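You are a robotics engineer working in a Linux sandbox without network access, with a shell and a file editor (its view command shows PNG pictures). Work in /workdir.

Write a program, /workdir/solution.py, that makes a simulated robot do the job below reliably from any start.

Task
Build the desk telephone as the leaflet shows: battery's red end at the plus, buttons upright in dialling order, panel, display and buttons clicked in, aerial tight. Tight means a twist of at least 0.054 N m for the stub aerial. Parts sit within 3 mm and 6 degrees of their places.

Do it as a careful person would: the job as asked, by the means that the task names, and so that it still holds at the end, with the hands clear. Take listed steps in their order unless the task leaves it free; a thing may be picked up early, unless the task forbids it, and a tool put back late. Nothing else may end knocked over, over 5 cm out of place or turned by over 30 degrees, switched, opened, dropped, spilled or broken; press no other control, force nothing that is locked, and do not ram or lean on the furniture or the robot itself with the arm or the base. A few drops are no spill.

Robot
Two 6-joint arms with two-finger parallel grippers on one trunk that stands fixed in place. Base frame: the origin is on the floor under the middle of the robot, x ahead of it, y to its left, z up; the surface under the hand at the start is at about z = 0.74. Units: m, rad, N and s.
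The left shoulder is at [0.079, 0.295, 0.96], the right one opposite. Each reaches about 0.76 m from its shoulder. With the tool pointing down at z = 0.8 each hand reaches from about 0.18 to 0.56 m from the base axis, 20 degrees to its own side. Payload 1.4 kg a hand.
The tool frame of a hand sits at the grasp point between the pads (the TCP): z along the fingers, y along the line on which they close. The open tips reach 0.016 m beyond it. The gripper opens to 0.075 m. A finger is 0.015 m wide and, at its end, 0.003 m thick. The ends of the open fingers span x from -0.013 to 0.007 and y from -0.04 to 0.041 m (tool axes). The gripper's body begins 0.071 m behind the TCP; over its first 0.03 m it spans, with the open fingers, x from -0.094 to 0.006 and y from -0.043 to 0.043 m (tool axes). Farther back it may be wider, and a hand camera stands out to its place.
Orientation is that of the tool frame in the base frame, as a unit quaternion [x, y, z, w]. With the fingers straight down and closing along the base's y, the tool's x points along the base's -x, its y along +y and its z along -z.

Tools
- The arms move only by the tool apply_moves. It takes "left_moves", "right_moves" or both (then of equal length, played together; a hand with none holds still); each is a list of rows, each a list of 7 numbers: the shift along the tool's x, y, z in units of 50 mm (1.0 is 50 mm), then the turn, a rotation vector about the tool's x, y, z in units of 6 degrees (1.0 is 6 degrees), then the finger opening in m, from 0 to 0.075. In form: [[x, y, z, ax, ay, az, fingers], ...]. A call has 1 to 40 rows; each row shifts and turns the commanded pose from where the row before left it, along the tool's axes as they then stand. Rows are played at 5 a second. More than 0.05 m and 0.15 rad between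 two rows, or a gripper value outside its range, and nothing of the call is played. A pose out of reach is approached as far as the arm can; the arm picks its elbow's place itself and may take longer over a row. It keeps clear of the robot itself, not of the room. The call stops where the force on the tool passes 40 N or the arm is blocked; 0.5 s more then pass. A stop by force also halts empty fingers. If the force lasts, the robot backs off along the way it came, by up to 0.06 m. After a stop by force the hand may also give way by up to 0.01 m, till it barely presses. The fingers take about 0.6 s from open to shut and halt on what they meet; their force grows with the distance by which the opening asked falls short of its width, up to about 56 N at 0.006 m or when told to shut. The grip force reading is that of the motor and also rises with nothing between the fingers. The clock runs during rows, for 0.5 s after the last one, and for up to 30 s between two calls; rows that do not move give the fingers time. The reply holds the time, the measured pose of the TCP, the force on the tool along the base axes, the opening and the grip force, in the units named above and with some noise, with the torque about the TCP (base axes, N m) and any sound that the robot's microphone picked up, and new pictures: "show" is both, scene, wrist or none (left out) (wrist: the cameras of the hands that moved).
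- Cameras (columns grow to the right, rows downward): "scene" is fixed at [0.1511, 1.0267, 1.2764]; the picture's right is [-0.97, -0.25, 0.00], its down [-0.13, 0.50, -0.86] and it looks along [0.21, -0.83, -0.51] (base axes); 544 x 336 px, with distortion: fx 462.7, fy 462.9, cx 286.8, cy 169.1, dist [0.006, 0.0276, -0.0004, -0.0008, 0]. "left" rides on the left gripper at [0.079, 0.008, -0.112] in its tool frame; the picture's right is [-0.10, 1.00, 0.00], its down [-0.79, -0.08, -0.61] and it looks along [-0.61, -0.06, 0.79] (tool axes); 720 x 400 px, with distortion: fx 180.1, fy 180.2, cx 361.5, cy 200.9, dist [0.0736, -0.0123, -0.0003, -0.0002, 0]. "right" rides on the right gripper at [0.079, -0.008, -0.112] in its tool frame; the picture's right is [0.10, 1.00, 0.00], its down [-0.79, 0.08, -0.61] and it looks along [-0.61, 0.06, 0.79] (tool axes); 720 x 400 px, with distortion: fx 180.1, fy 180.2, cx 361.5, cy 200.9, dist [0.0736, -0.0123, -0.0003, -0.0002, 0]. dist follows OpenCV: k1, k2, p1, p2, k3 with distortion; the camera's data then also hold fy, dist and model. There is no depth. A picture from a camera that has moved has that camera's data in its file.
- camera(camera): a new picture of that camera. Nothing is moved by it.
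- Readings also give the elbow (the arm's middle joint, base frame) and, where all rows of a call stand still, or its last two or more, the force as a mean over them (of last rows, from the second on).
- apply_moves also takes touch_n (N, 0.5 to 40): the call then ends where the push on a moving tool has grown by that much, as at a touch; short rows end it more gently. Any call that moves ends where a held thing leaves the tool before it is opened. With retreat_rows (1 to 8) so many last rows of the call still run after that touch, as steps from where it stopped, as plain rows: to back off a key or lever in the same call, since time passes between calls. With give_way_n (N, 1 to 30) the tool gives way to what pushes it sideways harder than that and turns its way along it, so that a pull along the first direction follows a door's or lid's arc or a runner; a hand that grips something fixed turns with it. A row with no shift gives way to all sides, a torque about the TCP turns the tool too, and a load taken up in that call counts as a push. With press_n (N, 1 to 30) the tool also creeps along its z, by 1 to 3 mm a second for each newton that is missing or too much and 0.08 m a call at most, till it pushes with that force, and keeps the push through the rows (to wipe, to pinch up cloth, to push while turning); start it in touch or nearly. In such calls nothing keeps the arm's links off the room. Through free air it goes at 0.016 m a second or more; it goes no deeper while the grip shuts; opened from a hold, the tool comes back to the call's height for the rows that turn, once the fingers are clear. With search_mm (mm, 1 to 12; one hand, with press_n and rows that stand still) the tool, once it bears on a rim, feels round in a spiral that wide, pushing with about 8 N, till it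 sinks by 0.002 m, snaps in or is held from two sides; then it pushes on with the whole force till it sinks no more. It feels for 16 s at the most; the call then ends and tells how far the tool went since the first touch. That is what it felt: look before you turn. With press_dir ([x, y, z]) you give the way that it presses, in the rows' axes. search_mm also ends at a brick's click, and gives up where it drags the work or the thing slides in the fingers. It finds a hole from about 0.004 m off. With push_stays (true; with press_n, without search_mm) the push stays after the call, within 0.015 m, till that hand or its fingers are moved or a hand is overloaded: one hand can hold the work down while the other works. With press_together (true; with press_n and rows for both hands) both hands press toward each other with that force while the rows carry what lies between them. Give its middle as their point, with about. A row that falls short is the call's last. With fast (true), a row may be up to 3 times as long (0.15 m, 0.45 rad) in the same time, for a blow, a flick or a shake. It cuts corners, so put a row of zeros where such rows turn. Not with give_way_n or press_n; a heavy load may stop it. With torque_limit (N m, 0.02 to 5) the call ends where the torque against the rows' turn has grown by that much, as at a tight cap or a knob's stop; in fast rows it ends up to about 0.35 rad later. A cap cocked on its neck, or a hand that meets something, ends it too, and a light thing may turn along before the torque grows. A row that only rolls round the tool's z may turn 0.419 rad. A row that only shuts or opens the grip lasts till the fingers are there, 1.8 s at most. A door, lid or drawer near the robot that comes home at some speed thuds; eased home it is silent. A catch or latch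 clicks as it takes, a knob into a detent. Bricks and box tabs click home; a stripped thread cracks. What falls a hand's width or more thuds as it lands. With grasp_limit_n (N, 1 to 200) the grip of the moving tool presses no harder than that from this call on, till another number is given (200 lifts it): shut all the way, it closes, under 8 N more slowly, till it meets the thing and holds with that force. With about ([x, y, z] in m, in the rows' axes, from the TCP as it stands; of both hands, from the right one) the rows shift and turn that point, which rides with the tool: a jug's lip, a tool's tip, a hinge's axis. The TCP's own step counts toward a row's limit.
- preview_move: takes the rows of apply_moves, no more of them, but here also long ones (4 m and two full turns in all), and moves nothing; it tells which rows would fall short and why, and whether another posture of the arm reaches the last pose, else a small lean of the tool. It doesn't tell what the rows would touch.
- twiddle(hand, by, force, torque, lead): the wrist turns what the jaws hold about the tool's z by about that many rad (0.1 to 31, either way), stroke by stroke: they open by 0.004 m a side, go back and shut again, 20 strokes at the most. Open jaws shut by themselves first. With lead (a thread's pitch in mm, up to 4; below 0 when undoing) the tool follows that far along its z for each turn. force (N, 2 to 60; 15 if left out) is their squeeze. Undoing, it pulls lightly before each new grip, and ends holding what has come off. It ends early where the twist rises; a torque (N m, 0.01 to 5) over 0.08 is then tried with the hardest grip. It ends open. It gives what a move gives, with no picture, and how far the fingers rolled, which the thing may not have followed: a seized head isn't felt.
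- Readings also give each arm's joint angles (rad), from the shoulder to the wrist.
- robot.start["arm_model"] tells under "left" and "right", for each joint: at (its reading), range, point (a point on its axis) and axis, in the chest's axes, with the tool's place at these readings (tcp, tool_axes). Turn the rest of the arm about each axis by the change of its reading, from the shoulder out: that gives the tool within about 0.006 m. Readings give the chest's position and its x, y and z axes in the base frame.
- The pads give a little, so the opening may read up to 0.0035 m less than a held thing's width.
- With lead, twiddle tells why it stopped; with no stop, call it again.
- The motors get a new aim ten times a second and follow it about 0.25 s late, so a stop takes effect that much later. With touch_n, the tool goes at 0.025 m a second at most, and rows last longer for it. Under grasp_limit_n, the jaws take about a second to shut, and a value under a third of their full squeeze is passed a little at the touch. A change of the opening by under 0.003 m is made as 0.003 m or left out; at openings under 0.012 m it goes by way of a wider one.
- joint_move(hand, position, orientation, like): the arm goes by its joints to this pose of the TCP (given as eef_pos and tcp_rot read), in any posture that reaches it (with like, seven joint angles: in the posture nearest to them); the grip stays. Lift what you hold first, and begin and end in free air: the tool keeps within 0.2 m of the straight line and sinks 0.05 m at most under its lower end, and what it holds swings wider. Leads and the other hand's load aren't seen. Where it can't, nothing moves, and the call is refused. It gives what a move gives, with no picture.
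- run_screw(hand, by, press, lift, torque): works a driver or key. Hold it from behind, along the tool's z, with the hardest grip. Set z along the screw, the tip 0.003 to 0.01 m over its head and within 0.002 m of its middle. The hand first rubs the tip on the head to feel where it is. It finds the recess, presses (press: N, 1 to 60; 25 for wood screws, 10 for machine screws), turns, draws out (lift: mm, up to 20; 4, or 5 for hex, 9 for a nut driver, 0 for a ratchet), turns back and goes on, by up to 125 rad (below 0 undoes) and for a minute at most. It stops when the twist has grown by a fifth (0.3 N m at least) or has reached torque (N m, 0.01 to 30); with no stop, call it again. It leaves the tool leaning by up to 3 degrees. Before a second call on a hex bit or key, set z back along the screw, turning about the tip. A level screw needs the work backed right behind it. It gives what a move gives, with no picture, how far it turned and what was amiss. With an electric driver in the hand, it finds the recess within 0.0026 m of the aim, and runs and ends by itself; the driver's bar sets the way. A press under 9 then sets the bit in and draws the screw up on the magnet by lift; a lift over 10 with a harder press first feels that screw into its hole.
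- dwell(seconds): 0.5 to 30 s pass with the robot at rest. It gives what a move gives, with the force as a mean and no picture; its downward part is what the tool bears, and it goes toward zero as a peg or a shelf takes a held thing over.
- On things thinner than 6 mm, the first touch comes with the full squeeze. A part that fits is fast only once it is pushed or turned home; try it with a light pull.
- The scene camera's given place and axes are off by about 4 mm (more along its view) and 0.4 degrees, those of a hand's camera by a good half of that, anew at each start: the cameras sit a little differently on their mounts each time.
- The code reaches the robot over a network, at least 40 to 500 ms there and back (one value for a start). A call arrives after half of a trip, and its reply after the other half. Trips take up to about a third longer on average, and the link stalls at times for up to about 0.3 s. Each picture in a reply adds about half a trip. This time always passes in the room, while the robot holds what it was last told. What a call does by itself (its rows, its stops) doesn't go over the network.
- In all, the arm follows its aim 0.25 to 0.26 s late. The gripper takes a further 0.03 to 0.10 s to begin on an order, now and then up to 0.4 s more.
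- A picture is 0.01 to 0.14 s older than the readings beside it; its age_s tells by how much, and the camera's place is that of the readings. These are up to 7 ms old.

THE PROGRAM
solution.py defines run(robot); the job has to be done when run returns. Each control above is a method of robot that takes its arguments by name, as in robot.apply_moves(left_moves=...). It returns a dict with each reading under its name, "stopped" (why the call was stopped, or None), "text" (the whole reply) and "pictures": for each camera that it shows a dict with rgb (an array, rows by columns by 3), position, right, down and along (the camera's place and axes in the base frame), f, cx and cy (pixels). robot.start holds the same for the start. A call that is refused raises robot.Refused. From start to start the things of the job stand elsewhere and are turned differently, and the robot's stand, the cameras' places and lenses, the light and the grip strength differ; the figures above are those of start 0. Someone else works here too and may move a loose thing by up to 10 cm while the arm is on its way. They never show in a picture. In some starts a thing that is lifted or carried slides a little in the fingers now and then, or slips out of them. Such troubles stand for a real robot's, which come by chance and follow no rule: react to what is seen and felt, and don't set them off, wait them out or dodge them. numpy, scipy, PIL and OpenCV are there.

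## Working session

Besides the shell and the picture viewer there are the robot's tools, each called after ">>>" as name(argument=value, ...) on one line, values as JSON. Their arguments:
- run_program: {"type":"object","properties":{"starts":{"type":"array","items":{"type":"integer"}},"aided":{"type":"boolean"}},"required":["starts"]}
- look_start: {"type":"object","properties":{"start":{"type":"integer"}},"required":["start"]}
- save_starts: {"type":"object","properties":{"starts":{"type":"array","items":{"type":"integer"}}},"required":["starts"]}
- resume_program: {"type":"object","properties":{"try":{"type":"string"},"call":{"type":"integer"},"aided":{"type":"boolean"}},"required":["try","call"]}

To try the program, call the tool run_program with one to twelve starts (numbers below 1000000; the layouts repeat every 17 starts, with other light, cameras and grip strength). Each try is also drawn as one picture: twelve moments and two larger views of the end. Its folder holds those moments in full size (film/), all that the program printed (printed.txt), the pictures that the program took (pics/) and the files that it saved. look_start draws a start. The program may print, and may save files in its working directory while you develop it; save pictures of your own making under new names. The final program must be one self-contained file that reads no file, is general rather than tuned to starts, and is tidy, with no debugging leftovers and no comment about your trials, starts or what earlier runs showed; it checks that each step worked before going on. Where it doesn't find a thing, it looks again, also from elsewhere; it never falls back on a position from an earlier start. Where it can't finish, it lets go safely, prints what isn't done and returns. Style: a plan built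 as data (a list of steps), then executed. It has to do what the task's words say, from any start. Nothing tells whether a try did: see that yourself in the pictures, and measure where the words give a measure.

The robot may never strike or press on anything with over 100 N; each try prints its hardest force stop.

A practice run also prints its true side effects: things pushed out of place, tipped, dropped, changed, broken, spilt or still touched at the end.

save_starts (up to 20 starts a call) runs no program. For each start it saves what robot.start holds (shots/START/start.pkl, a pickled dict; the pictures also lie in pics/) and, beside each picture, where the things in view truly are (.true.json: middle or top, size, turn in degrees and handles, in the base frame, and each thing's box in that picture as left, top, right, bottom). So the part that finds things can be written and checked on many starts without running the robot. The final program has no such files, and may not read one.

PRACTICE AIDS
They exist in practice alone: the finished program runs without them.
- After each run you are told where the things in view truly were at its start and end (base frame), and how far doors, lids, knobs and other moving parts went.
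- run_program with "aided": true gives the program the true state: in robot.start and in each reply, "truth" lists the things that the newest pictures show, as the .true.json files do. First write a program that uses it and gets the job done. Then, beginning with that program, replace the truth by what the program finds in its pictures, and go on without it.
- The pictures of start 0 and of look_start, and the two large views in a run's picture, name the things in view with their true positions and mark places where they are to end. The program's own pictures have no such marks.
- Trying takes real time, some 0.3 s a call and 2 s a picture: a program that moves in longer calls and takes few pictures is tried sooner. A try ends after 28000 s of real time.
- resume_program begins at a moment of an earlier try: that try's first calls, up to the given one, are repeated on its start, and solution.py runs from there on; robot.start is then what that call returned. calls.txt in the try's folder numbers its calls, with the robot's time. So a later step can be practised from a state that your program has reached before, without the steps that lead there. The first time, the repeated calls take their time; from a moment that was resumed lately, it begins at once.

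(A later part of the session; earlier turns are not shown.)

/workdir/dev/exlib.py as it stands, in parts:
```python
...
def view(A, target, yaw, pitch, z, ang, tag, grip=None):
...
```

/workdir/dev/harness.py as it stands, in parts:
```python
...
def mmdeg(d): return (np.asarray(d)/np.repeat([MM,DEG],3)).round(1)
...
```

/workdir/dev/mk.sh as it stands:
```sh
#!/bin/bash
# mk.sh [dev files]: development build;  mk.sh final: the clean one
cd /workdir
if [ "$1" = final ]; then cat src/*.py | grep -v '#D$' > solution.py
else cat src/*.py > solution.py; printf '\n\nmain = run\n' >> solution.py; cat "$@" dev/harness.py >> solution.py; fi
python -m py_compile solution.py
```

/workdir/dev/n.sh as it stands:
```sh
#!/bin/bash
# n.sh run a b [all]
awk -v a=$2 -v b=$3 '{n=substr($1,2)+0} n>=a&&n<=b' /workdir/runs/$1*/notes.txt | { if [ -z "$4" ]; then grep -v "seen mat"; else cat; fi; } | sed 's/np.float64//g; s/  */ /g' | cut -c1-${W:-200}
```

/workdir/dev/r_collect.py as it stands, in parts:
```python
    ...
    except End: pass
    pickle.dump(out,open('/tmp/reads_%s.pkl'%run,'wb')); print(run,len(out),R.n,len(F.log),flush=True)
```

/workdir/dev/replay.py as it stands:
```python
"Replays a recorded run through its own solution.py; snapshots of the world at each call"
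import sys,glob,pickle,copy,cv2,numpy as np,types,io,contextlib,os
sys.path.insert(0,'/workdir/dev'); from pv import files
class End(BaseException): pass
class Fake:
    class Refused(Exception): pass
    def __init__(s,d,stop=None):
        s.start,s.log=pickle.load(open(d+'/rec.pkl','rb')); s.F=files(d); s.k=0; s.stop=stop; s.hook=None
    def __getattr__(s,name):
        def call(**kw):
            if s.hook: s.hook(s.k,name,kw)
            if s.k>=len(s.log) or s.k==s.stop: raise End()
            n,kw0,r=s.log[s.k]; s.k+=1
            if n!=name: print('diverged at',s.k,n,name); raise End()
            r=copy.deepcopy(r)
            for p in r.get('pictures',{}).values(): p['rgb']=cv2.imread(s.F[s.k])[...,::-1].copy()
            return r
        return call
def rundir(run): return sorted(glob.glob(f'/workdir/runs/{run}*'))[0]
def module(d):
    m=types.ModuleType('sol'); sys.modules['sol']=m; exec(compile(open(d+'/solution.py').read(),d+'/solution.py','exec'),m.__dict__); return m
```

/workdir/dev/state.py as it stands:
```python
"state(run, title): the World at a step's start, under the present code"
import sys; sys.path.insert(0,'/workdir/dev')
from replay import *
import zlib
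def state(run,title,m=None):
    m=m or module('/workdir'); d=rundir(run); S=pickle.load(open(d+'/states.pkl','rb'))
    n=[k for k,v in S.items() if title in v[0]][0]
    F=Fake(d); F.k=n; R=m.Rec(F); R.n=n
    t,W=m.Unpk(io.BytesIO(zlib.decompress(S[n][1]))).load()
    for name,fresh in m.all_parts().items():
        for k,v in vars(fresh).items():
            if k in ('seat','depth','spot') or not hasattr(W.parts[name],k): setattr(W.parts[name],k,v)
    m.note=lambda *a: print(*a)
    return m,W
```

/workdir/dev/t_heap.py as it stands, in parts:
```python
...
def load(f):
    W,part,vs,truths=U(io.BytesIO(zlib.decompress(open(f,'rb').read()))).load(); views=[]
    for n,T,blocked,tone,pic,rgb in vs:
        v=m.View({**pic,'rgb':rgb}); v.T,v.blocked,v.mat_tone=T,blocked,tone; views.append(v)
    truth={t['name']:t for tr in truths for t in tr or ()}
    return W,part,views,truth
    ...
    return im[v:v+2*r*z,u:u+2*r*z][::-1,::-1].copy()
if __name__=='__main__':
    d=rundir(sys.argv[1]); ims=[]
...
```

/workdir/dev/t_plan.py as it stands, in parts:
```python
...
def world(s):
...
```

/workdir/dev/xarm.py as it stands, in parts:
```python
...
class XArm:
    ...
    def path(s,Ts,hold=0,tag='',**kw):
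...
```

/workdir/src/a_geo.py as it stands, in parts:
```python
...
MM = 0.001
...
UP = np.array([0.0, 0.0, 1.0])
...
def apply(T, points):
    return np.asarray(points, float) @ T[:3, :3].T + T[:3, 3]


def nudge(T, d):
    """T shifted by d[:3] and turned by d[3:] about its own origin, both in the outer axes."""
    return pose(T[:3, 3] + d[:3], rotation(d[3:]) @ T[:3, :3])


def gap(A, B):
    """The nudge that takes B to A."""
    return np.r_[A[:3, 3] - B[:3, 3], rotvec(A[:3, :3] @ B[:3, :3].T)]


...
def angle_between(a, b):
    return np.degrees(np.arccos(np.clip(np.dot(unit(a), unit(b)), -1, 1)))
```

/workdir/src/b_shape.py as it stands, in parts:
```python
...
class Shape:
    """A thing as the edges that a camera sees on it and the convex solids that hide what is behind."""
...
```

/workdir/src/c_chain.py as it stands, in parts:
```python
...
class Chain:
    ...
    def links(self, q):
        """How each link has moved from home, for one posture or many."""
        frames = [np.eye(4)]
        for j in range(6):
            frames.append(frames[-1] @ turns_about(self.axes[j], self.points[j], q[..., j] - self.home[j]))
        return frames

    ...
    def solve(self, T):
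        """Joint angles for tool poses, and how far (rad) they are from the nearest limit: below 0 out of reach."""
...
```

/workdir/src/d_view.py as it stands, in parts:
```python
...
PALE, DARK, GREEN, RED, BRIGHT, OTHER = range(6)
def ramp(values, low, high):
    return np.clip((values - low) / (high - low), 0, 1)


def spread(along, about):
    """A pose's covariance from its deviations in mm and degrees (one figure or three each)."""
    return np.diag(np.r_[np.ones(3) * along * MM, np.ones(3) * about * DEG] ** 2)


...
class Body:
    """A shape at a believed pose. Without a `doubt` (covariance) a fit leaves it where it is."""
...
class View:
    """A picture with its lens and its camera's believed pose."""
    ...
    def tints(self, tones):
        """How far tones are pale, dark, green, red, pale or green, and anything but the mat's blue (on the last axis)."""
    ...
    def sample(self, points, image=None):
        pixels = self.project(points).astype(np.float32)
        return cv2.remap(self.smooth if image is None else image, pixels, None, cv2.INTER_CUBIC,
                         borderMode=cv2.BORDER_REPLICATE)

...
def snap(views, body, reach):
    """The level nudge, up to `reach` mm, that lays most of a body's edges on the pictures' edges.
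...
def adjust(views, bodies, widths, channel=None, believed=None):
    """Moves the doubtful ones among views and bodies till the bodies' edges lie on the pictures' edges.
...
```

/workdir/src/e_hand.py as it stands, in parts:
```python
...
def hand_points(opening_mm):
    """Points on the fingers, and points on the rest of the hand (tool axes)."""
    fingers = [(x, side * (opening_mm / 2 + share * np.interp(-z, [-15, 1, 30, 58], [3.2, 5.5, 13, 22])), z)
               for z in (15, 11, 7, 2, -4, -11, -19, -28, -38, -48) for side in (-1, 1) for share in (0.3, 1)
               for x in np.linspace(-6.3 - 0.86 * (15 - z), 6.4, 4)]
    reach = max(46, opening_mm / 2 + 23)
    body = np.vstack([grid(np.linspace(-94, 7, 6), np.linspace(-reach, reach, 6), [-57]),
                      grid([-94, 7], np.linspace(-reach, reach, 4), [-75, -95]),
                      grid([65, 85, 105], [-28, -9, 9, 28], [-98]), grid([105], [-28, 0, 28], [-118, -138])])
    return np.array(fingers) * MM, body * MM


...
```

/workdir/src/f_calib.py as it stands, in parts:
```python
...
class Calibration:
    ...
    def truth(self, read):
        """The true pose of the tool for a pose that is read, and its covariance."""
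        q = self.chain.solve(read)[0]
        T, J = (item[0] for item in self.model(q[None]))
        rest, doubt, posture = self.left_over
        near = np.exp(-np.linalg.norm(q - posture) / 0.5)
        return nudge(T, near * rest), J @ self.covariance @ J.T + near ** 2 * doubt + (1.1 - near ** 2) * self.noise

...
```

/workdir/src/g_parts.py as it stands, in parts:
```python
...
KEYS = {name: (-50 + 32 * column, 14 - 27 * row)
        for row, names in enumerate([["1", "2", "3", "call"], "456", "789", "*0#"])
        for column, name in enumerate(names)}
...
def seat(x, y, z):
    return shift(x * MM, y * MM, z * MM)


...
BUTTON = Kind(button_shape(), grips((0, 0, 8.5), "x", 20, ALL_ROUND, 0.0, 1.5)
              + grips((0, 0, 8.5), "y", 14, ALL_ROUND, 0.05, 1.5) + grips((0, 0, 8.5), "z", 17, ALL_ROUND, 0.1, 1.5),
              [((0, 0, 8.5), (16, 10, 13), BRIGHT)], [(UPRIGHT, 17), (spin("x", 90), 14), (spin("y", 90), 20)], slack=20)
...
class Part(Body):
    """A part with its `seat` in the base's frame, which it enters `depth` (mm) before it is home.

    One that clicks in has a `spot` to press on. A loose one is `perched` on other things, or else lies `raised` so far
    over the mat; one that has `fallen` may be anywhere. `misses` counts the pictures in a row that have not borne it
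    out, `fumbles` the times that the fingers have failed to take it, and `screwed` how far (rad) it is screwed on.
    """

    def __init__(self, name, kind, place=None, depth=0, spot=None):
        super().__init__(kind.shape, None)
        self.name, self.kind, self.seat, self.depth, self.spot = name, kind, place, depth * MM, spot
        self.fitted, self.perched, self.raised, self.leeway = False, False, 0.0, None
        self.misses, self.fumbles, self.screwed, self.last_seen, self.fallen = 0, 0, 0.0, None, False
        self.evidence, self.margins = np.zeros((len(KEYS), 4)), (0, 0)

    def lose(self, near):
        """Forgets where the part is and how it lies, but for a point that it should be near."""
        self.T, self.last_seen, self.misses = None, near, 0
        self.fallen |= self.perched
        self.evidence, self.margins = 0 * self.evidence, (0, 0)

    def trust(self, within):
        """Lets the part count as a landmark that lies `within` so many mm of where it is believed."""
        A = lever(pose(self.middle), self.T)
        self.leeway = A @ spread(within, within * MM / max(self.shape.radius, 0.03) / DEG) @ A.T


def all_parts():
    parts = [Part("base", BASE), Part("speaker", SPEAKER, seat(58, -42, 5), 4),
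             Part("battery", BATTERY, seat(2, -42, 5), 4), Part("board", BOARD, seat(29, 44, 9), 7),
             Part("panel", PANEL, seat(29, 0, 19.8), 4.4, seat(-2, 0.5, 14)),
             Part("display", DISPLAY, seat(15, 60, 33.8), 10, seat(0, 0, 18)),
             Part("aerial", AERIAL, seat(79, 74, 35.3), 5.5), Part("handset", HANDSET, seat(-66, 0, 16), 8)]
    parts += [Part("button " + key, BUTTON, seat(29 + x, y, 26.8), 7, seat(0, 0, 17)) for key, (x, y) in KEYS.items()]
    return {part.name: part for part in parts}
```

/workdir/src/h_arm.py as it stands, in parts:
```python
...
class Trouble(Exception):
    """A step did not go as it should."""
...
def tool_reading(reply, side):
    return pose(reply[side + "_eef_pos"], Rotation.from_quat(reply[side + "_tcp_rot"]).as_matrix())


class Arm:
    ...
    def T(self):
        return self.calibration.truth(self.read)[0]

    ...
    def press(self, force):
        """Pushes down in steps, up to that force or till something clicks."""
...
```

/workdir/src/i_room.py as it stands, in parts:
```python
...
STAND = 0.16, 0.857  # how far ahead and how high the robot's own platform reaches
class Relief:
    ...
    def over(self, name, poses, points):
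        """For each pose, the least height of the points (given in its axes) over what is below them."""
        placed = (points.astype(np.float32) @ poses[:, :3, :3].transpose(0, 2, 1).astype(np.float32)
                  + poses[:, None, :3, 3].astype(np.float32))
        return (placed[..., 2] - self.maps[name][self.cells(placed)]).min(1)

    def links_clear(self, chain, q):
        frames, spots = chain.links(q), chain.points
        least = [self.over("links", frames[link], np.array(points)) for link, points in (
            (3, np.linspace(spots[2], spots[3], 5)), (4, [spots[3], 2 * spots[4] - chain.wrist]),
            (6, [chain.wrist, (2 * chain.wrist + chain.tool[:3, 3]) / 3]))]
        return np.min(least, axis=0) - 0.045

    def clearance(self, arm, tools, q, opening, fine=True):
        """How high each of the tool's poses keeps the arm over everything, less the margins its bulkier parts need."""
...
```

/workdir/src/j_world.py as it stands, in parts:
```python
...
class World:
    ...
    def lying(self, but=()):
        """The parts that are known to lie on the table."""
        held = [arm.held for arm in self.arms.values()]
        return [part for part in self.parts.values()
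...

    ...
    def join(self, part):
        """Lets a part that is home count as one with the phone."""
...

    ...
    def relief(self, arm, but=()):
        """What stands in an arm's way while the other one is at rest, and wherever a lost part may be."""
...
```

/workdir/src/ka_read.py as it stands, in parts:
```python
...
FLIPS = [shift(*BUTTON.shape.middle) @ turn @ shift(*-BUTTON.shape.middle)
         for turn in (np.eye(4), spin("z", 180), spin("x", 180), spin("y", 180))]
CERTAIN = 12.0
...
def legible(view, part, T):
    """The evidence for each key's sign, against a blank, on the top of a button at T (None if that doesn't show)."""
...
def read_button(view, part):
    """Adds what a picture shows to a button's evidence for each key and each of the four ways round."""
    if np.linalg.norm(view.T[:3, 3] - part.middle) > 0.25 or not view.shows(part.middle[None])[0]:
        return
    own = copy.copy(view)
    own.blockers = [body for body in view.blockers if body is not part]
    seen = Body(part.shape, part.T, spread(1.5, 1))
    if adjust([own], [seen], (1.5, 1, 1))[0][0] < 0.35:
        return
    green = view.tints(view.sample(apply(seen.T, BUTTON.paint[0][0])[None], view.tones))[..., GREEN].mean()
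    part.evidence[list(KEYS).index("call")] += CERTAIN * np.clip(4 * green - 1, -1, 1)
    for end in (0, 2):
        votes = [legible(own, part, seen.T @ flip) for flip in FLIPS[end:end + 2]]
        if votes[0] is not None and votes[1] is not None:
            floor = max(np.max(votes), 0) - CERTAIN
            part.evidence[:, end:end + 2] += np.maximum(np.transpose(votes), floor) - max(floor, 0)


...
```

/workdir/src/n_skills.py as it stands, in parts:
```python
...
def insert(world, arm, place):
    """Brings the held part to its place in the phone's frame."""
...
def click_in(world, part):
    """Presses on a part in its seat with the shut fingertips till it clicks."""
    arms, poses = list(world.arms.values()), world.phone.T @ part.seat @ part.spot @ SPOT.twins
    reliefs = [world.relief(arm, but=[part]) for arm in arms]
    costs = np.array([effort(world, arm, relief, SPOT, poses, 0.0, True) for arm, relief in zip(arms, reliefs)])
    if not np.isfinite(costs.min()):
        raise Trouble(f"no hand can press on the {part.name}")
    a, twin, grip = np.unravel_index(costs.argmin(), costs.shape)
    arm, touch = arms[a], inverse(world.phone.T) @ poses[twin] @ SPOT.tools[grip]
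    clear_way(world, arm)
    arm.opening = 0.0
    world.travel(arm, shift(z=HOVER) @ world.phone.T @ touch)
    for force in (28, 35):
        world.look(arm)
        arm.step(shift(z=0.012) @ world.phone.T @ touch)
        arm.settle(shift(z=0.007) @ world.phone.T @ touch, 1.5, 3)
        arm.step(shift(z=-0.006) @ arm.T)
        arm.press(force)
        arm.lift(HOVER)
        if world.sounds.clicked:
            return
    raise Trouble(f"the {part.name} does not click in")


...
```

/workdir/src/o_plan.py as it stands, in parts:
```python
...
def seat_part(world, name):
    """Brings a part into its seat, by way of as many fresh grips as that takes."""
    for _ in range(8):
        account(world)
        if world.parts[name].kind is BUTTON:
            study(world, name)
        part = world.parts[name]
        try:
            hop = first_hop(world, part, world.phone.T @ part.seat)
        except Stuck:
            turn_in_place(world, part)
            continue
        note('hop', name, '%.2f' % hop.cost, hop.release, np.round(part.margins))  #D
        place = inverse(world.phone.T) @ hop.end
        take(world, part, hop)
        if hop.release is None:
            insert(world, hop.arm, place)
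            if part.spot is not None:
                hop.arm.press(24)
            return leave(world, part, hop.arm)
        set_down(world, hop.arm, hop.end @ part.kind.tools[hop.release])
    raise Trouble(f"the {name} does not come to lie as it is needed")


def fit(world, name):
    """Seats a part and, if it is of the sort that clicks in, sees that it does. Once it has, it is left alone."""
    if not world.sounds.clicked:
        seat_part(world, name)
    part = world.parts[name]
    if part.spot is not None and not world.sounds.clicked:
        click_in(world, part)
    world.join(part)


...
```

```bash
cd /workdir; W=200 dev/n.sh 039_start142 452 470 all | head -24; python - <<'E'
import pickle,numpy as np
s,l=pickle.load(open('/workdir/runs/039_start142/rec.pkl','rb'))
for k in range(453,460):
    r=l[k-1][2]; print(k,len(l[k-1][1].get('right_moves',[])),r['right_eef_pos'],r.get('right_mean force',r['right_force']),r['right_width'],r['right_joint angles'],r['stopped'])
E
cd dev; python pv.py 039_start142 2 1 0,0,720,400 454 466
```

```text
#452 seen mat 0.59 [ 0. -1.] cam [-2. 1.6 -1.5 -0.1 0. 0.2] base:56 7:93 [-0.1 -0.2 -0. ]
#452 done button 7 0.91 [ 0.1 -0.2 1. 0.1 2.1 0.5] 1.2 ['snap']
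#452 STEP fit button 8
#452 study button 8 [106. 0.] 1 no view
#452 hop button 8 4.99 195 [106. 0.]
#454 seen mat 0.50 [0. 0.] cam [-0.3 0.2 0.1 -0. -0.1 -0.1] base:59 8:80 [ 0.4 0.8 -0. ]
#454 take button 8 right lean 33 sup 0.80 [-0.4 -0.8 0.1 -0. -0.3 -1.2]
#457 TROUBLE fit button 8 the right hand came down on something
#462 seen mat 0.59 [0. 0.] cam [-0.1 -0. 0.6 0.1 0.1 -0.1] base:60 8:67 9:67 *:64 #:71 [0.2 0.2 0. ]
#462 check button 8 0.66 [ 0.33 0.26 -0.57]
#462 study button 8 [106. 0.] 1 no view
#462 TROUBLE fit button 8 no hand can get at the button 8
#464 study button 8 [106. 0.] 1 no view
#464 TROUBLE fit button 8 no hand can get at the button 8
#464 study button 8 [106. 0.] 1 no view
#464 TROUBLE fit button 8 no hand can get at the button 8
#464 study button 8 [106. 0.] 1 no view
#464 TROUBLE fit button 8 no hand can get at the button 8
#464 study button 8 [106. 0.] 1 no view
#464 TROUBLE fit button 8 no hand can get at the button 8
#464 study button 8 [106. 0.] 1 no view
#464 hop button 8 5.09 195 [106. 0.]
#466 seen mat 0.48 [0. 0.] cam [-0. 0.4 0.5 -0.1 0.1 0.1] base:56 8:78 [-0. 0.2 0. ]
#466 take button 8 right lean 31 sup 0.77 [ 0.1 -0.2 0.1 0.4 0.4 -0.9]
453 37 [0.2068, -0.1157, 0.8037] [-1.7, -0.9, 1.6] 0.045 [0.361, 0.401, 0.0, 2.407, 0.494, 0.991, 0.918] None
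454 1 [0.207, -0.1156, 0.8037] [-1.42, -0.17, 1.28] 0.045 [0.361, 0.401, 0.0, 2.407, 0.492, 0.991, 0.918] None
455 3 [0.206, -0.1158, 0.7845] [-0.26, 0.22, 1.16] 0.045 [0.353, 0.464, 0.0, 2.447, 0.37, 0.977, 0.948] None
456 3 [0.2038, -0.1163, 0.7709] [-1.63, -0.54, 6.15] 0.045 [0.351, 0.531, 0.0, 2.445, 0.323, 0.974, 0.953] None
457 8 [0.2092, -0.1137, 0.7717] [-0.19, -1.58, 14.6] 0.0447 [0.347, 0.539, 0.0, 2.428, 0.326, 0.963, 0.956] None
458 3 [0.2091, -0.1135, 0.7727] [1.8, 0.09, 6.25] 0.0447 [0.347, 0.536, 0.0, 2.428, 0.328, 0.962, 0.958] None
459 3 [0.2104, -0.1141, 0.7728] [0.73, -1.01, 8.84] 0.0525 [0.344, 0.541, 0.0, 2.417, 0.342, 0.963, 0.951] None
```

View /tmp/a.png

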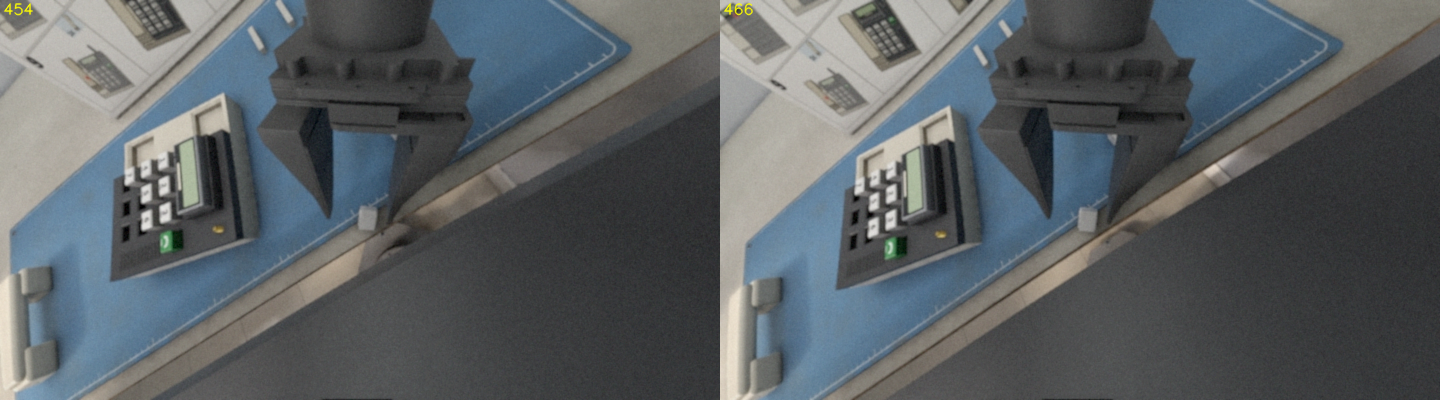

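```bash
cd /workdir; python - <<'E'
import pickle,numpy as np
s,l=pickle.load(open('/workdir/runs/039_start142/rec.pkl','rb'))
print(np.array(s['arm_model']['right']['range']).round(2).tolist())
for k in range(465,472):
    r=l[k-1][2]; print(k,len(l[k-1][1].get('right_moves',[])),r['right_eef_pos'],r.get('right_mean force',r['right_force']),r['right_width'],r['right_joint angles'],r['stopped'])
E
cat /tmp/o1 /tmp/o2
```

```text
[[-2.58, 3.02], [-1.54, 2.06], [0.0, 0.0], [0.03, 3.05], [-1.54, 1.54], [0.03, 3.11], [-2.06, 2.06]]
465 12 [0.2056, -0.1165, 0.8028] [-0.7, -0.5, 1.1] 0.0447 [0.365, 0.339, 0.0, 2.48, 0.403, 1.005, 0.963] None
466 1 [0.2056, -0.1164, 0.8028] [-0.55, 0.41, 1.91] 0.0447 [0.365, 0.339, 0.0, 2.48, 0.401, 1.005, 0.963] None
467 3 [0.2062, -0.1167, 0.7853] [-0.16, 0.51, 1.44] 0.0447 [0.349, 0.417, 0.0, 2.506, 0.291, 0.984, 0.979] None
468 3 [0.2063, -0.1146, 0.769] [0.01, -1.12, 1.47] 0.0447 [0.356, 0.492, 0.0, 2.506, 0.211, 0.983, 0.981] None
469 4 [0.2075, -0.1136, 0.7691] [-1.09, -0.62, 1.97] 0.0159 [0.358, 0.496, 0.0, 2.496, 0.22, 0.981, 0.981] None
470 1 [0.2075, -0.1136, 0.7691] [-1.02, -0.87, 1.84] 0.0159 [0.358, 0.496, 0.0, 2.496, 0.22, 0.981, 0.981] None
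471 1 [0.2107, -0.1136, 0.7916] [0.0, 0.8, -0.8] 0.0159 [0.353, 0.394, 0.0, 2.492, 0.312, 0.981, 0.979] None
038_start130 234 893 893
039_start142 224 820 820
039_start137 263 1012 1012
039_start148 344 1275 1275
039_start136 219 981 981
038_start133 246 842 842
```

```bash
cd /workdir; export OMP_NUM_THREADS=1 OPENBLAS_NUM_THREADS=1; cat > /tmp/t1.py <<'E'
import sys; sys.path.insert(0,'/workdir/dev')
from state import *
m,W=state('039_start142','fit button 8')
globals().update({k:v for k,v in vars(m).items() if not k.startswith('__') and k not in('state','module')})
arm=W.arms['right']; b=W.parts['button 8']; rel=W.relief(arm,but=[b]); L=W.robot.r.log
print(b.T.round(3), b.middle, W.mat.T[:3,3])
for k in (455,456,457,458,459,468,469):
    read=tool_reading(L[k-1][2],'right'); T=arm.calibration.truth(read)[0]; q=arm.chain.solve(read)[0]
    f,body=hand_points(45); c=apply(read,body); d=np.linalg.norm(np.maximum(c[:,::2]-STAND,0),axis=1); i=d.argmin()
    ct=apply(T,body); F=apply(T,f)
    print(k,'stand %.0f'%(d.min()/MM),body[i]/MM,c[i].round(3).tolist(),'true',ct[i].round(3).tolist(),'lowest finger',(F[F[:,2].argmin()]/MM).round(0),'lean %.0f'%angle_between(T[:3,2],-UP),'free',rel.clearance(arm,T[None],q[None],.045)/MM, rel.links_clear(arm.chain,q[None])/MM)
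    print('    links',[apply(arm.chain.links(q)[j],arm.chain.points[j]).round(3).tolist() for j in (2,3,4)])
E
python /tmp/t1.py
```

```text
[[-0.71  0.4  -0.58  0.21]
 [ 0.62 -0.02 -0.78 -0.1 ]
 [-0.32 -0.92 -0.23  0.76]
 [ 0.    0.    0.    1.  ]] [ 0.2  -0.1   0.75] [0.38 0.08 0.75]
455 stand 29 [  7. -46. -57.] [0.189, -0.175, 0.825] true [0.189, -0.172, 0.822] lowest finger [ 191. -128.  760.] lean 33 free [9.12] [51.64]
    links [[0.19, -0.252, 1.196], [0.297, -0.212, 0.971], [0.324, -0.203, 0.892]]
456 stand 26 [ 65. -28. -98.] [0.171, -0.155, 0.881] true [0.167, -0.153, 0.877] lowest finger [ 189. -128.  747.] lean 34 free [-5.01] [37.08]
    links [[0.204, -0.247, 1.188], [0.298, -0.213, 0.956], [0.323, -0.203, 0.877]]
457 stand 29 [ 65. -28. -98.] [0.176, -0.153, 0.881] true [0.172, -0.151, 0.877] lowest finger [ 194. -126.  748.] lean 34 free [3.18] [37.23]
    links [[0.206, -0.247, 1.187], [0.302, -0.212, 0.956], [0.328, -0.203, 0.877]]
458 stand 30 [ 65. -28. -98.] [0.176, -0.153, 0.882] true [0.172, -0.151, 0.878] lowest finger [ 194. -125.  749.] lean 34 free [3.9] [38.01]
    links [[0.206, -0.247, 1.187], [0.302, -0.212, 0.957], [0.328, -0.203, 0.877]]
459 stand 31 [ 65. -28. -98.] [0.178, -0.153, 0.882] true [0.174, -0.151, 0.878] lowest finger [ 195. -126.  749.] lean 34 free [3.89] [38.14]
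    links [[0.207, -0.247, 1.187], [0.304, -0.212, 0.957], [0.33, -0.203, 0.877]]
468 stand 19 [ 65. -28. -98.] [0.165, -0.154, 0.876] true [0.161, -0.151, 0.871] lowest finger [ 193. -126.  744.] lean 32 free [-0.75] [38.59]
    links [[0.195, -0.249, 1.193], [0.284, -0.216, 0.959], [0.316, -0.204, 0.883]]
469 stand 20 [ 65. -28. -98.] [0.167, -0.153, 0.876] true [0.163, -0.151, 0.872] lowest finger [ 194. -125.  744.] lean 33 free [-2.88] [37.99]
    links [[0.196, -0.249, 1.192], [0.286, -0.215, 0.959], [0.318, -0.203, 0.882]]
```

```bash
cd /workdir; export OMP_NUM_THREADS=1 OPENBLAS_NUM_THREADS=1; cat >> /tmp/t1.py <<'E'
print()
for p in W.lying():
    if np.linalg.norm(p.middle-b.middle)<.2: print(p.name,(p.middle/MM).round(0))
for k in (455,456,457,458,459,468,469):
    read=tool_reading(L[k-1][2],'right'); T=arm.calibration.truth(read)[0]
    f,body=hand_points(45); ct=apply(T,body); i=ct[:,2].argmin()
    print(k,body[i]/MM,(ct[i]/MM).round(0),'fingers',rel.over('exact',T[None],f)/MM,'body',rel.over('exact',T[None],body)/MM,'vs grip',mmdeg(gap(T,b.T@BUTTON.tools[195])),L[k-1][2]['right_wrist_torque'],L[k-1][2]['right_force'])
E
python /tmp/t1.py | sed -n '/^$/,$p'; cat /tmp/o1 /tmp/o2
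```

```text
button 8 [ 203. -104.  753.]
button 9 [ 310. -233.  754.]
button * [331. -67. 753.]
button 0 [ 311. -181.  755.]
button # [ 258. -181.  754.]
455 [-94. -46. -57.] [ 266. -215.  772.] fingers [20.16] body [26.39] vs grip [ 3.1 -4.3 13.5 11.8 15.3  3.5] [-0.07, 0.05, 0.01] [-0.2, 0.2, 1.3]
456 [-94. -46. -57.] [ 263. -216.  758.] fingers [6.87] body [11.82] vs grip [ 1.  -4.8 -0.1 11.8 16.3  3. ] [-0.52, -0.34, -0.07] [-2.1, -0.1, 7.0]
457 [-94. -46. -57.] [ 267. -214.  758.] fingers [6.98] body [11.62] vs grip [ 6.4 -2.2  0.7 12.3 16.3  2.6] [-1.17, -0.75, 0.01] [-0.9, -0.7, 14.9]
458 [-94. -46. -57.] [ 267. -214.  758.] fingers [7.92] body [12.31] vs grip [ 6.2 -2.   1.7 12.5 16.4  2.5] [-0.65, -0.44, 0.06] [1.4, -0.2, 6.0]
459 [-94. -46. -57.] [ 268. -214.  759.] fingers [7.26] body [12.51] vs grip [ 7.5 -2.6  1.7 12.3 16.6  2.6] [-0.6, -0.36, 0.07] [0.4, -1.7, 8.7]
468 [-94. -46. -57.] [ 264. -216.  759.] fingers [4.11] body [13.17] vs grip [ 3.7 -3.  -1.6 12.6 12.   2.5] [-0.01, -0.01, 0.01] [0.7, 0.1, 1.7]
469 [-94. -46. -57.] [ 266. -214.  759.] fingers [4.21] body [12.97] vs grip [ 4.9 -2.  -1.5 12.6 12.2  2.7] [-0.03, -0.04, 0.02] [-1.5, -1.0, 1.1]
038_start130 234 893 893
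039_start142 224 820 820
039_start137 263 1012 1012
039_start148 344 1275 1275
039_start136 219 981 981
038_start133 246 842 842
```

```bash
cd /workdir; export OMP_NUM_THREADS=1 OPENBLAS_NUM_THREADS=1; python - <<'E'
p='src/e_hand.py'; s=open(p).read()
s=s.replace('''               for z in (15, 11, 7, 2, -4, -11, -19, -28, -38, -48) for side in (-1, 1) for share in (0.3, 1)
               for x in np.linspace(-6.3 - 0.86 * (15 - z), 6.4, 4)]''','''               for z in (15, 11, 7, 2, -4, -11, -19, -28, -35, -42, -49) for side in (-1, 1) for share in (0.3, 1)
               for x in np.linspace(np.interp(-z, [-15, 30, 58], [-6.3, -45, -92]), 6.4, 4)]''')
open(p,'w').write(s)
E
dev/mk.sh; cat > dev/r_eval.py <<'E'
import sys,glob; sys.path.insert(0,'/workdir/dev')
from replay import *
m=module('/workdir'); m.note=lambda *a:None
def events(pat='*'):
    for f in sorted(glob.glob('/tmp/reads_%s.pkl'%pat)):
        for e in pickle.load(open(f,'rb')): yield e
def build(e):
    V=e['V']; v=m.View(dict(rgb=e['rgb'],f=e['focal'][0],fy=e['focal'][1],cx=e['centre'][0],cy=e['centre'][1],dist=e['lens'],right=V[:3,0],down=V[:3,1],along=V[:3,2],position=V[:3,3]))
    v.blocked,v.mat_tone=e['blocked'],e['tone']
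    for sh,T in e['near']:
        s=m.BUTTON.shape
        if sh: s=m.Shape(); s.solids,s.middle,s.radius=sh
        v.blockers.append(m.Body(s,T))
    p=m.Part('x',m.BUTTON); p.T=e['T']; return v,p
def score(fn,pat='*',show=12):
    R=[]
    for e in events(pat):
        v,p=build(e); fn(v,p); k=list(m.KEYS).index(e['key']); E=p.evidence
        if abs(E).max()==0: continue
        other=np.delete(E,k,0).max()
        R.append((E[k,0]-E[k,1:].max(),E[k,0]-other,e['key'],e['run'][-3:],e['n'],np.linalg.norm(e['V'][:3,3]-p.middle)))
    a=np.array([r[:2] for r in R])
    print(len(R),'way: mean %.2f'%a[:,0].mean(),'<-3:',(a[:,0]<-3).sum(),'<-8:',(a[:,0]<-8).sum(),'>6:',(a[:,0]>6).sum(),'| name: mean %.2f'%a[:,1].mean(),'<-3:',(a[:,1]<-3).sum(),'<-8:',(a[:,1]<-8).sum(),'>6:',(a[:,1]>6).sum())
    print('  ',' '.join('%s@%s#%d(%.0f,%.0f;%.0fmm)'%(r[2],r[3],r[4],r[0],r[1],r[5]*1000) for r in sorted(R,key=lambda r:min(r[:2]))[:show]),flush=True)
if __name__=='__main__': score(m.read_button,show=30)
E
cat /tmp/o1 /tmp/o2 | tail -3; time python dev/r_eval.py
```

```text
039_start148 344 1275 1275
039_start136 219 981 981
038_start133 246 842 842
1528 way: mean 3.97 <-3: 7 <-8: 4 >6: 511 | name: mean 3.88 <-3: 7 <-8: 2 >6: 459
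   8@130#528(-12,-8;152mm) 5@133#377(-12,-10;139mm) 8@148#709(-12,-3;150mm) *@148#935(-0,-10;175mm) call@133#224(-9,5;182mm) 8@130#526(-7,-6;143mm) 5@142#101(8,-4;245mm) 4@136#452(5,-4;187mm) 8@148#707(-4,2;141mm) 1@136#283(-1,-3;190mm) call@142#205(-3,9;181mm) 6@133#418(2,-3;183mm) #@130#704(-1,-3;169mm) #@137#832(2,-3;182mm) 6@133#130(6,-2;201mm) 3@130#316(1,-2;186mm) 8@137#625(4,-2;165mm) 0@136#30(4,-2;237mm) *@142#506(0,-1;191mm) 0@136#95(11,-1;241mm) 7@148#603(-1,0;176mm) *@137#437(0,-1;231mm) 2@136#102(-1,6;214mm) 8@142#497(3,-1;183mm) #@142#232(7,-1;205mm) 6@133#219(5,-1;205mm) 5@133#375(3,-1;165mm) 6@137#544(3,-1;160mm) 0@142#30(7,-1;237mm) 6@133#228(11,-1;200mm)
real	0m23.991s
user	0m16.059s
sys	0m0.113s
```

```bash
cd /workdir; export OMP_NUM_THREADS=1 OPENBLAS_NUM_THREADS=1; cat > /tmp/t2.py <<'E'
import sys; sys.path.insert(0,'/workdir/dev')
from r_eval import *
globals().update({k:v for k,v in vars(m).items() if not k.startswith('__') and k not in('score','module','events','build')})
def vote(view,part,seen,scale=1):
    green = view.tints(view.sample(apply(seen.T, BUTTON.paint[0][0])[None], view.tones))[..., GREEN].mean()
    part.evidence[list(KEYS).index("call")] += CERTAIN * np.clip(4 * green - 1, -1, 1)
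    for end in (0, 2):
        votes = [legible(view, part, seen.T @ flip) for flip in FLIPS[end:end + 2]]
        if votes[0] is not None and votes[1] is not None:
            floor = max(np.max(votes), 0) - CERTAIN
            part.evidence[:, end:end + 2] += scale*(np.maximum(np.transpose(votes), floor) - max(floor, 0))
def B(view,part):
    seen=Body(part.shape,part.T,spread(1.5,1)); seen.T=nudge(seen.T,snap([view],seen,3)[0])
    if adjust([view],[seen],(1.5,1,1))[0][0]>=.35: vote(view,part,seen)
def C(view,part,weigh=False):
    fits=[]
    for c in (np.zeros(6),snap([view],Body(part.shape,part.T),4)[0]):
        seen=Body(part.shape,nudge(part.T,c),spread(1.5,1)); fits.append((adjust([view],[seen],(1.5,1,1))[0][0]-.04*len(fits),seen))
    s,seen=max(fits,key=lambda f:f[0])
    if s>=.35: vote(view,part,seen,ramp(s,.25,.65) if weigh else 1)
def D(view,part): C(view,part,True)
for f in sys.argv[1:]: print(f); score(globals()[f])
E
(python /tmp/t2.py B D > /tmp/o3 &  python /tmp/t2.py C > /tmp/o4; wait); cat /tmp/o3 /tmp/o4 /tmp/o1 /tmp/o2 | grep -v "^03[89]_start1\(30\|4\|37\|36\|33\)"
```

```text
B
1530 way: mean 4.11 <-3: 1 <-8: 0 >6: 526 | name: mean 4.01 <-3: 1 <-8: 0 >6: 468
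   5@142#101(8,-4;245mm) 2@136#102(-3,4;214mm) #@130#704(-1,-3;169mm) 6@133#130(6,-2;201mm) 5@133#375(6,-2;165mm) 8@137#625(5,-2;165mm) 0@136#30(4,-2;237mm) 0@136#95(10,-2;241mm) 5@136#102(3,-1;247mm) 0@142#101(11,-1;235mm) #@142#232(7,-1;205mm) 6@133#219(5,-1;205mm)
D
1530 way: mean 3.98 <-3: 0 <-8: 0 >6: 519 | name: mean 3.93 <-3: 2 <-8: 0 >6: 469
   5@142#101(7,-3;245mm) 5@133#375(4,-3;165mm) #@130#704(-1,-3;169mm) 6@133#130(6,-2;201mm) 8@137#625(4,-2;165mm) 8@148#705(5,-2;157mm) 0@136#30(4,-2;237mm) *@142#506(0,-1;191mm) 0@136#95(9,-1;241mm) 2@136#102(-1,6;214mm) #@142#232(7,-1;205mm) 6@133#219(5,-1;205mm)
C
1530 way: mean 4.13 <-3: 0 <-8: 0 >6: 529 | name: mean 4.04 <-3: 2 <-8: 0 >6: 473
   5@142#101(8,-4;245mm) 5@133#375(5,-3;165mm) #@130#704(-1,-3;169mm) 6@133#130(6,-2;201mm) 8@137#625(4,-2;165mm) 8@148#705(5,-2;157mm) 0@136#30(4,-2;237mm) *@142#506(0,-1;191mm) 0@136#95(11,-1;241mm) *@137#437(0,-1;231mm) 2@136#102(-1,6;214mm) #@142#232(7,-1;205mm)
```

```bash
cd /workdir; export OMP_NUM_THREADS=1 OPENBLAS_NUM_THREADS=1; python - <<'E'
def sub(p,*pairs):
    s=open(p).read()
    for a,b in pairs:
        assert s.count(a)==1,(p,a,s.count(a)); s=s.replace(a,b)
    open(p,'w').write(s)
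sub('src/ka_read.py',('''    seen = Body(part.shape, part.T, spread(1.5, 1))
''','''    seen = Body(part.shape, part.T, spread(1.5, 1))
    seen.T = nudge(seen.T, snap([own], seen, 3)[0])
'''))
sub('src/g_parts.py',
('''    One that clicks in has a `spot` to press on. A loose one is `perched` on other things, or else lies `raised` so far
    over the mat; one that has `fallen` may be anywhere. `misses` counts the pictures in a row that have not borne it
    out, `fumbles` the times that the fingers have failed to take it, and `screwed` how far (rad) it is screwed on.
''','''    One that clicks in has a `spot` to press on and needs about that `push` (N). A loose one is `perched` on other
    things, or else lies `raised` so far over the mat; one that has `fallen` may be anywhere. `misses` counts the
    pictures in a row that have not borne it out, `fumbles` the times that the fingers have failed to take it, and
    `screwed` how far (rad) it is screwed on.
'''),
('depth=0, spot=None):','depth=0, spot=None, push=0):'),
('''self.name, self.kind, self.seat, self.depth, self.spot = name, kind, place, depth * MM, spot
''','''self.name, self.kind, self.seat, self.depth, self.spot, self.push = name, kind, place, depth * MM, spot, push
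'''),
('''False
        self.evidence, self.margins = np.zeros((len(KEYS), 4)), (0, 0)
''','''False
        self.forget_sign()

    def forget_sign(self):
        """Drops the `evidence` for what is written on a button and which way round, and the `margins` that it gives."""
        self.evidence, self.margins = np.zeros((len(KEYS), 4)), (0, 0)
'''),
('''        self.evidence, self.margins = 0 * self.evidence, (0, 0)
''','''        self.forget_sign()
'''),
('seat(-2, 0.5, 14)),','seat(-2, 0.5, 14), 24),'),('10, seat(0, 0, 18)),','10, seat(0, 0, 18), 24),'),
('''7, seat(0, 0, 17)) for key, (x, y) in KEYS.items()]''','''7, seat(0, 0, 17), 13)
              for key, (x, y) in KEYS.items()]'''))
sub('src/n_skills.py',('for force in (28, 35):','for force in (part.push + 4, part.push + 11):'),
('''    raise Trouble(f"the {part.name} does not click in")''','''    part.forget_sign()
    raise Trouble(f"the {part.name} does not click in")'''))
sub('src/o_plan.py',('''            if part.spot is not None:
                hop.arm.press(24)
''','''            if part.push:
                hop.arm.press(part.push)
'''),('if part.spot is not None and not world.sounds.clicked','if part.push and not world.sounds.clicked'))
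E
dev/mk.sh; dev/save.sh; W=170 dev/n.sh 039_start148 1130 1275 | grep -v "press\|held\|stroke\|run up" | head -60;  W=170 dev/n.sh 039_start165 30 60 | head -30
```

```text
#1130 done aerial 0.49 [ 0.8 0. -0.5 0.3 -0.1 -1.4] 1.0 []
#1130 STEP screw the aerial tight
#1199 SHORT [ -2.1 -2.2 0.6 2.1 -1.3 -49.3] stopped in row 21 (left hand): the torque grew by the amount asked; the commanded pose is now the measured one
#1208 SHORT [ -1.4 -2. -1.7 4.7 -1.5 -95.2] stopped in row 3 (left hand): the torque grew by the amount asked; the commanded pose is now the measured one
#1215 SHORT [ -2.1 -0.3 -1.2 4.8 -1.4 -94.7] stopped in row 3 (left hand): the torque grew by the amount asked; the commanded pose is now the measured one
#1220 SHORT [ -2.3 -0.3 -1.6 4.9 -1.3 -94.8] stopped in row 3 (left hand): the torque grew by the amount asked; the commanded pose is now the measured one
#1222 STEP lay the handset in its cradle
#1224 take handset left lean 40 sup 0.78 [-1.4 -0.6 -0. 0.1 -0.1 -0.7]
#1231 turn 45 41.2275823794819 0.0377 0.038
#1243 Finder 0.64/0.81 0.35/0.19 0.27/0.20 0.26/0.25
#1243 found handset [0.65 0.45 0.76] False
#1243 hop handset 0.96 None [0 0]
#1245 take handset left lean 30 sup 0.70 [ 0.3 -0.3 0.1 -0.2 0.2 -0.1]
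#1252 grip [-0.7 1.2 0.7 0.1 -0. -0.1] w 37.4 sup 0.69 [ 0.2 0.1 0.4 0.1 -0.1 -0.5] sz 0.42
#1255 sight off [-2.6 0.1 26. 0.1 0.8 0. ] push -0.26
#1257 sight off [-0.1 -1.4 13.2 -0.5 0.1 0.1] push 0.57
#1261 settled in 4 [-0.2 0.3 0. -0.2 -0. 0.3]
#1262 kin [ 0.2 -1.1 3.3 -0.4 -0.3 0.1] 
#1266 sight off [ 0.7 0.3 0.2 -0.4 -0.3 0.3] push 8.42
#1271 done handset 0.72 [ 0.8 -0.1 0.3 0.2 0.1 0.1] 0.9 []
#1271 STEP take the hands clear
#30 Finder 0.44/0.50 0.20/0.18 0.18/0.16 0.15/0.19
#30 found base [0.55 0.08 0.76] False
#30 Finder 0.72/0.51 0.28/0.36 0.18/0.25 0.16/0.34
#30 found panel [0.55 0.26 0.76] False
#30 Finder 0.50/0.68 0.42/0.23 0.42/0.26 0.41/0.22
#30 found handset [0.64 0.43 0.76] False
#30 Finder 0.57/0.52
#30 found board [ 0.69 -0.15 0.76] False
#30 Finder 0.58/0.69 0.17/0.09 0.14/0.24 0.13/0.10
#30 found display [ 0.52 -0.33 0.75] False
#30 Finder 0.55/0.66 0.08/0.22
#30 found battery [0.41 0.21 0.75] False
#30 Finder 0.71/0.72 0.22/0.18 0.21/0.20 0.21/0.18
#30 found speaker [0.41 0.35 0.75] False
#30 Finder 0.65/0.59 0.42/0.23 0.32/0.23 0.15/0.18
#30 found aerial [ 0.59 -0.35 0.75] False
#30 Finder 0.72/0.50 0.72/0.55 0.69/0.37 0.65/0.38 0.65/0.52 0.65/0.56 0.65/0.49 0.64/0.51 0.62/0.42 0.61/0.52 0.61/0.57 0.61/0.44 0.56/0.51 0.28/0.25 0.26/0.19 0.25/0.25
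#30 found button 1 [ 0.44 -0.17 0.75] False
#30 found button 2 [ 0.45 -0.21 0.75] False
#30 found button 3 [ 0.45 -0.26 0.75] False
#30 found button call [ 0.5 -0.19 0.75] False
#30 found button 4 [ 0.41 -0.05 0.75] False
#30 found button 5 [ 0.51 -0.23 0.75] False
#30 found button 6 [ 0.5 -0.16 0.76] False
#30 found button 7 [ 0.5 -0.12 0.75] False
#30 found button 8 [ 0.55 -0.26 0.75] False
#30 found button 9 [ 0.55 -0.16 0.76] False
#30 found button * [ 0.54 -0.19 0.75] False
#30 found button 0 [ 0.56 -0.12 0.75] False
#30 found button # [ 0.6 -0.1 0.76] False
```

```bash
cd /workdir; W=170 dev/n.sh 039_start165 31 62 | head -24; echo; for r in 038_start135:72:92 038_start135:372:392 039_start137:0:2000; do IFS=: read a b c <<< "$r"; echo == $a; if [ $c = 2000 ]; then grep -B8 -A3 "check button 4\|sits badly" runs/$a/notes.txt | sed 's/  */ /g' | grep -v "press\|held" | cut -c1-170; else W=170 dev/n.sh $a $b $c | grep -v "press\|held"; fi; done
```

```text
#33 take base left lean 9 sup 0.11 [-0.7 0.3 0.1 -0.1 -0. 0.4]
#33 TROUBLE set the base in place the base is not where it was
#37 check base 0.08 [ 0.3 -0.54 0.07]
#43 Finder 0.33/0.55 0.31/0.55 0.28/0.55 0.14/0.18
#43 found base [0.53 0.03 0.76] False
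#43 bench 485 now inf best [2.22 2.24 3.05]
#43 choice 5 [0.49 0.07] 180 2.98 4.34 ((7.753157904730512), np.int64(5))
#43 choice 1 [0.48 0.07] 90 3.01 3.74 ((7.136889504481331), np.int64(1))
#43 choice 16 [0.51 0.04] -165 5.21 7.05 ((7.136889504481331), np.int64(1))
#43 choice 21 [0.51 0.06] 105 5.77 6.82 ((7.136889504481331), np.int64(1))
#43 choice 20 [0.51 0.06] 75 5.85 5.94 ((7.136889504481331), np.int64(1))
#43 choice 60 [0.52 0.04] 135 5.87 7.13 ((7.136889504481331), np.int64(1))
#43 choice 61 [0.52 0.04] 150 6.06 7.37 ((7.136889504481331), np.int64(1))
#43 choice 15 [0.51 0.04] 165 6.09 7.45 ((7.136889504481331), np.int64(1))
#43 choice 59 [0.52 0.04] 120 6.84 8.44 ((7.136889504481331), np.int64(1))
#45 take base left lean 9 sup 0.74 [-0.3 -1.2 -0.2 -0.1 -0.1 -0. ]
#51 grip [-0.3 -0.6 1. -0.2 -0.1 -0.4] w 60.7 sup 0.73 [ 0.5 0. 0. 0. 0. -0.4] sz 0.47
#54 held 0.72 -> 0.73 [ 0. 0. 0. -0. -0. -0.] 0.00
#56 put z 1.8 -2.33 tilt 0
#60 lies 0.72 [-0. -0. -0. 0. 0. 0.]
#60 STEP fit the speaker
#60 hop speaker 0.00 None [0 0]
#62 take speaker left lean 1 sup 0.75 [-0.3 0.1 0.1 0.1 -0.9 0.3]

== 038_start135
#73 done speaker 0.68 [ 1.2 0.8 -0.3 2. -1.9 1.2] 1.4 []
#73 STEP fit the battery
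#73 hop battery 0.37 None [0 0]
#75 take battery left lean 4 sup 0.65 [ 0.2 0.4 -0.1 0.6 -0.3 0.9]
#78 TROUBLE fit the battery the fingers missed the battery
#82 check battery 0.00 [3.14 0.33 0.59]
#88 Finder 0.48/0.79 0.06/0.17
#88 found battery [0.59 0.48 0.75] False
#88 hop battery 0.45 None [0 0]
#90 take battery left lean 14 sup 0.81 [ 0.1 -0.1 -0.3 0.1 -0.5 -0.2]
== 038_start135
#373 done button 3 0.90 [ 0. -0.4 0.6 0.5 0.1 0.2] 0.8 ['snap']
#373 STEP fit button 4
#373 hop button 4 3.28 14 [44. 24.]
#375 take button 4 right lean 28 sup 0.70 [-0. -0.7 0.1 -0.9 0.3 2.6]
#379 grip [-0. -0.5 -2.3 -0.2 0.1 0.1] w 19.2 sup 0.29 [-1. 0.1 0.4 -0. 0. 0. ] sz 0.33
#381 TROUBLE fit button 4 the button 4 sits badly in the fingers
#385 check button 4 0.78 [-0.6 1.62 0.97]
#385 hop button 4 3.16 14 [56. 36.]
#387 take button 4 right lean 28 sup 0.75 [ 0.3 1. 0.2 -1. 0.1 0.8]
== 039_start137
#262 seen mat 0.46 [-1. 0.] cam [-0.4 0.3 -0.5 -0. 0. 0.1] aeri:54 1:59 2:69 3:95 4:20 5:58 7:56 9:63 0:56 #:67 None
#262 grip [-0.3 0.3 -0.6 -0.4 -0.1 -0.2] w 18.9 sup 0.55 [-1.1 -0. 0.4 0. 0.1 -0. ] sz 0.49
#265 seen mat 0.80 [0. 0.] cam [ 0.3 0.9 -0. -0.2 0.1 0.1] base:64 3:73 6:56 8:80 *:66 [-0. -0.2 -0.1]
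#267 put z -1.4 1.57 tilt 20
#270 seen mat 0.82 [0. 0.] cam [-0.4 0. -1.2 0.1 0. 0. ] base:65 1:94 6:60 8:84 [ 0. -0. 0.]
#270 lies 0.92 [-0.8 1.4 0.1 -0.1 -0. 0.6]
#272 seen mat 0.64 [0. 0.] cam [-0. -0.3 0. 0.1 -0.1 -0.2] base:54 aeri:55 2:66 3:56 4:0 5:70 7:68 9:83 *:68 0:75 #:80 [-0.1 0.1 -0. ]
#272 check button 4 0.00 [ 0.43 0.47 -0.09]
#274 seen mat 0.60 [0. 0.] cam [ 0.2 -0.1 0.4 0.1 -0. -0. ] aeri:60 3:58 5:69 7:65 9:67 0:64 #:64 None
#276 seen mat 0.74 [0. 0.] cam [-0.7 -0.4 -0.3 0.1 0.1 -0.1] aeri:54 2:55 7:52 9:65 0:62 #:58 None
#278 seen mat 0.70 [0. 0.] cam [-1.2 1.2 0.5 -0. -0.3 0.2] aeri:74 2:71 7:81 9:75 0:86 #:88 [0. 0. 0.]
--
#689 seen mat 0.62 [-1. 1.] cam [-0.4 -1. 0.5 0.1 0. -0.2] base:72 9:97 [ 0.1 -0.2 0.1]
#694 STEP fit button *
#694 hop button * 3.84 64 [156. 12.]
#697 seen mat 0.55 [0. 1.] cam [ 0.1 -0.5 0.4 -0. 0. -0. ] base:53 *:66 [ 0. 0.2 -0. ]
#697 take button * right lean 13 sup 0.66 [-0. 0. 0. 0.2 0.1 0.4]
#702 seen mat 0.48 [-1. -1.] cam [ 0.3 -0.1 -0.2 -0.1 0.2 0.1] base:50 *:37 [ 0. 0.1 -0. ]
#702 grip [ 0.3 -0.2 -0.8 -0.2 0.3 0.1] w 18.9 sup 0.35 [ 1.1 0. -0.1 0. 0.1 -0. ] sz 0.26
#704 TROUBLE fit button * the button * sits badly in the fingers
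#708 seen mat 0.79 [0. 0.] cam [ 0.4 0.6 -0.4 0.1 0.3 0.2] aeri:77 *:80 #:67 [0. 0. 0.]
#708 check button * 0.82 [-0.74 -0.37 0.47]
#708 hop button * 3.90 65 [168. 12.]
```

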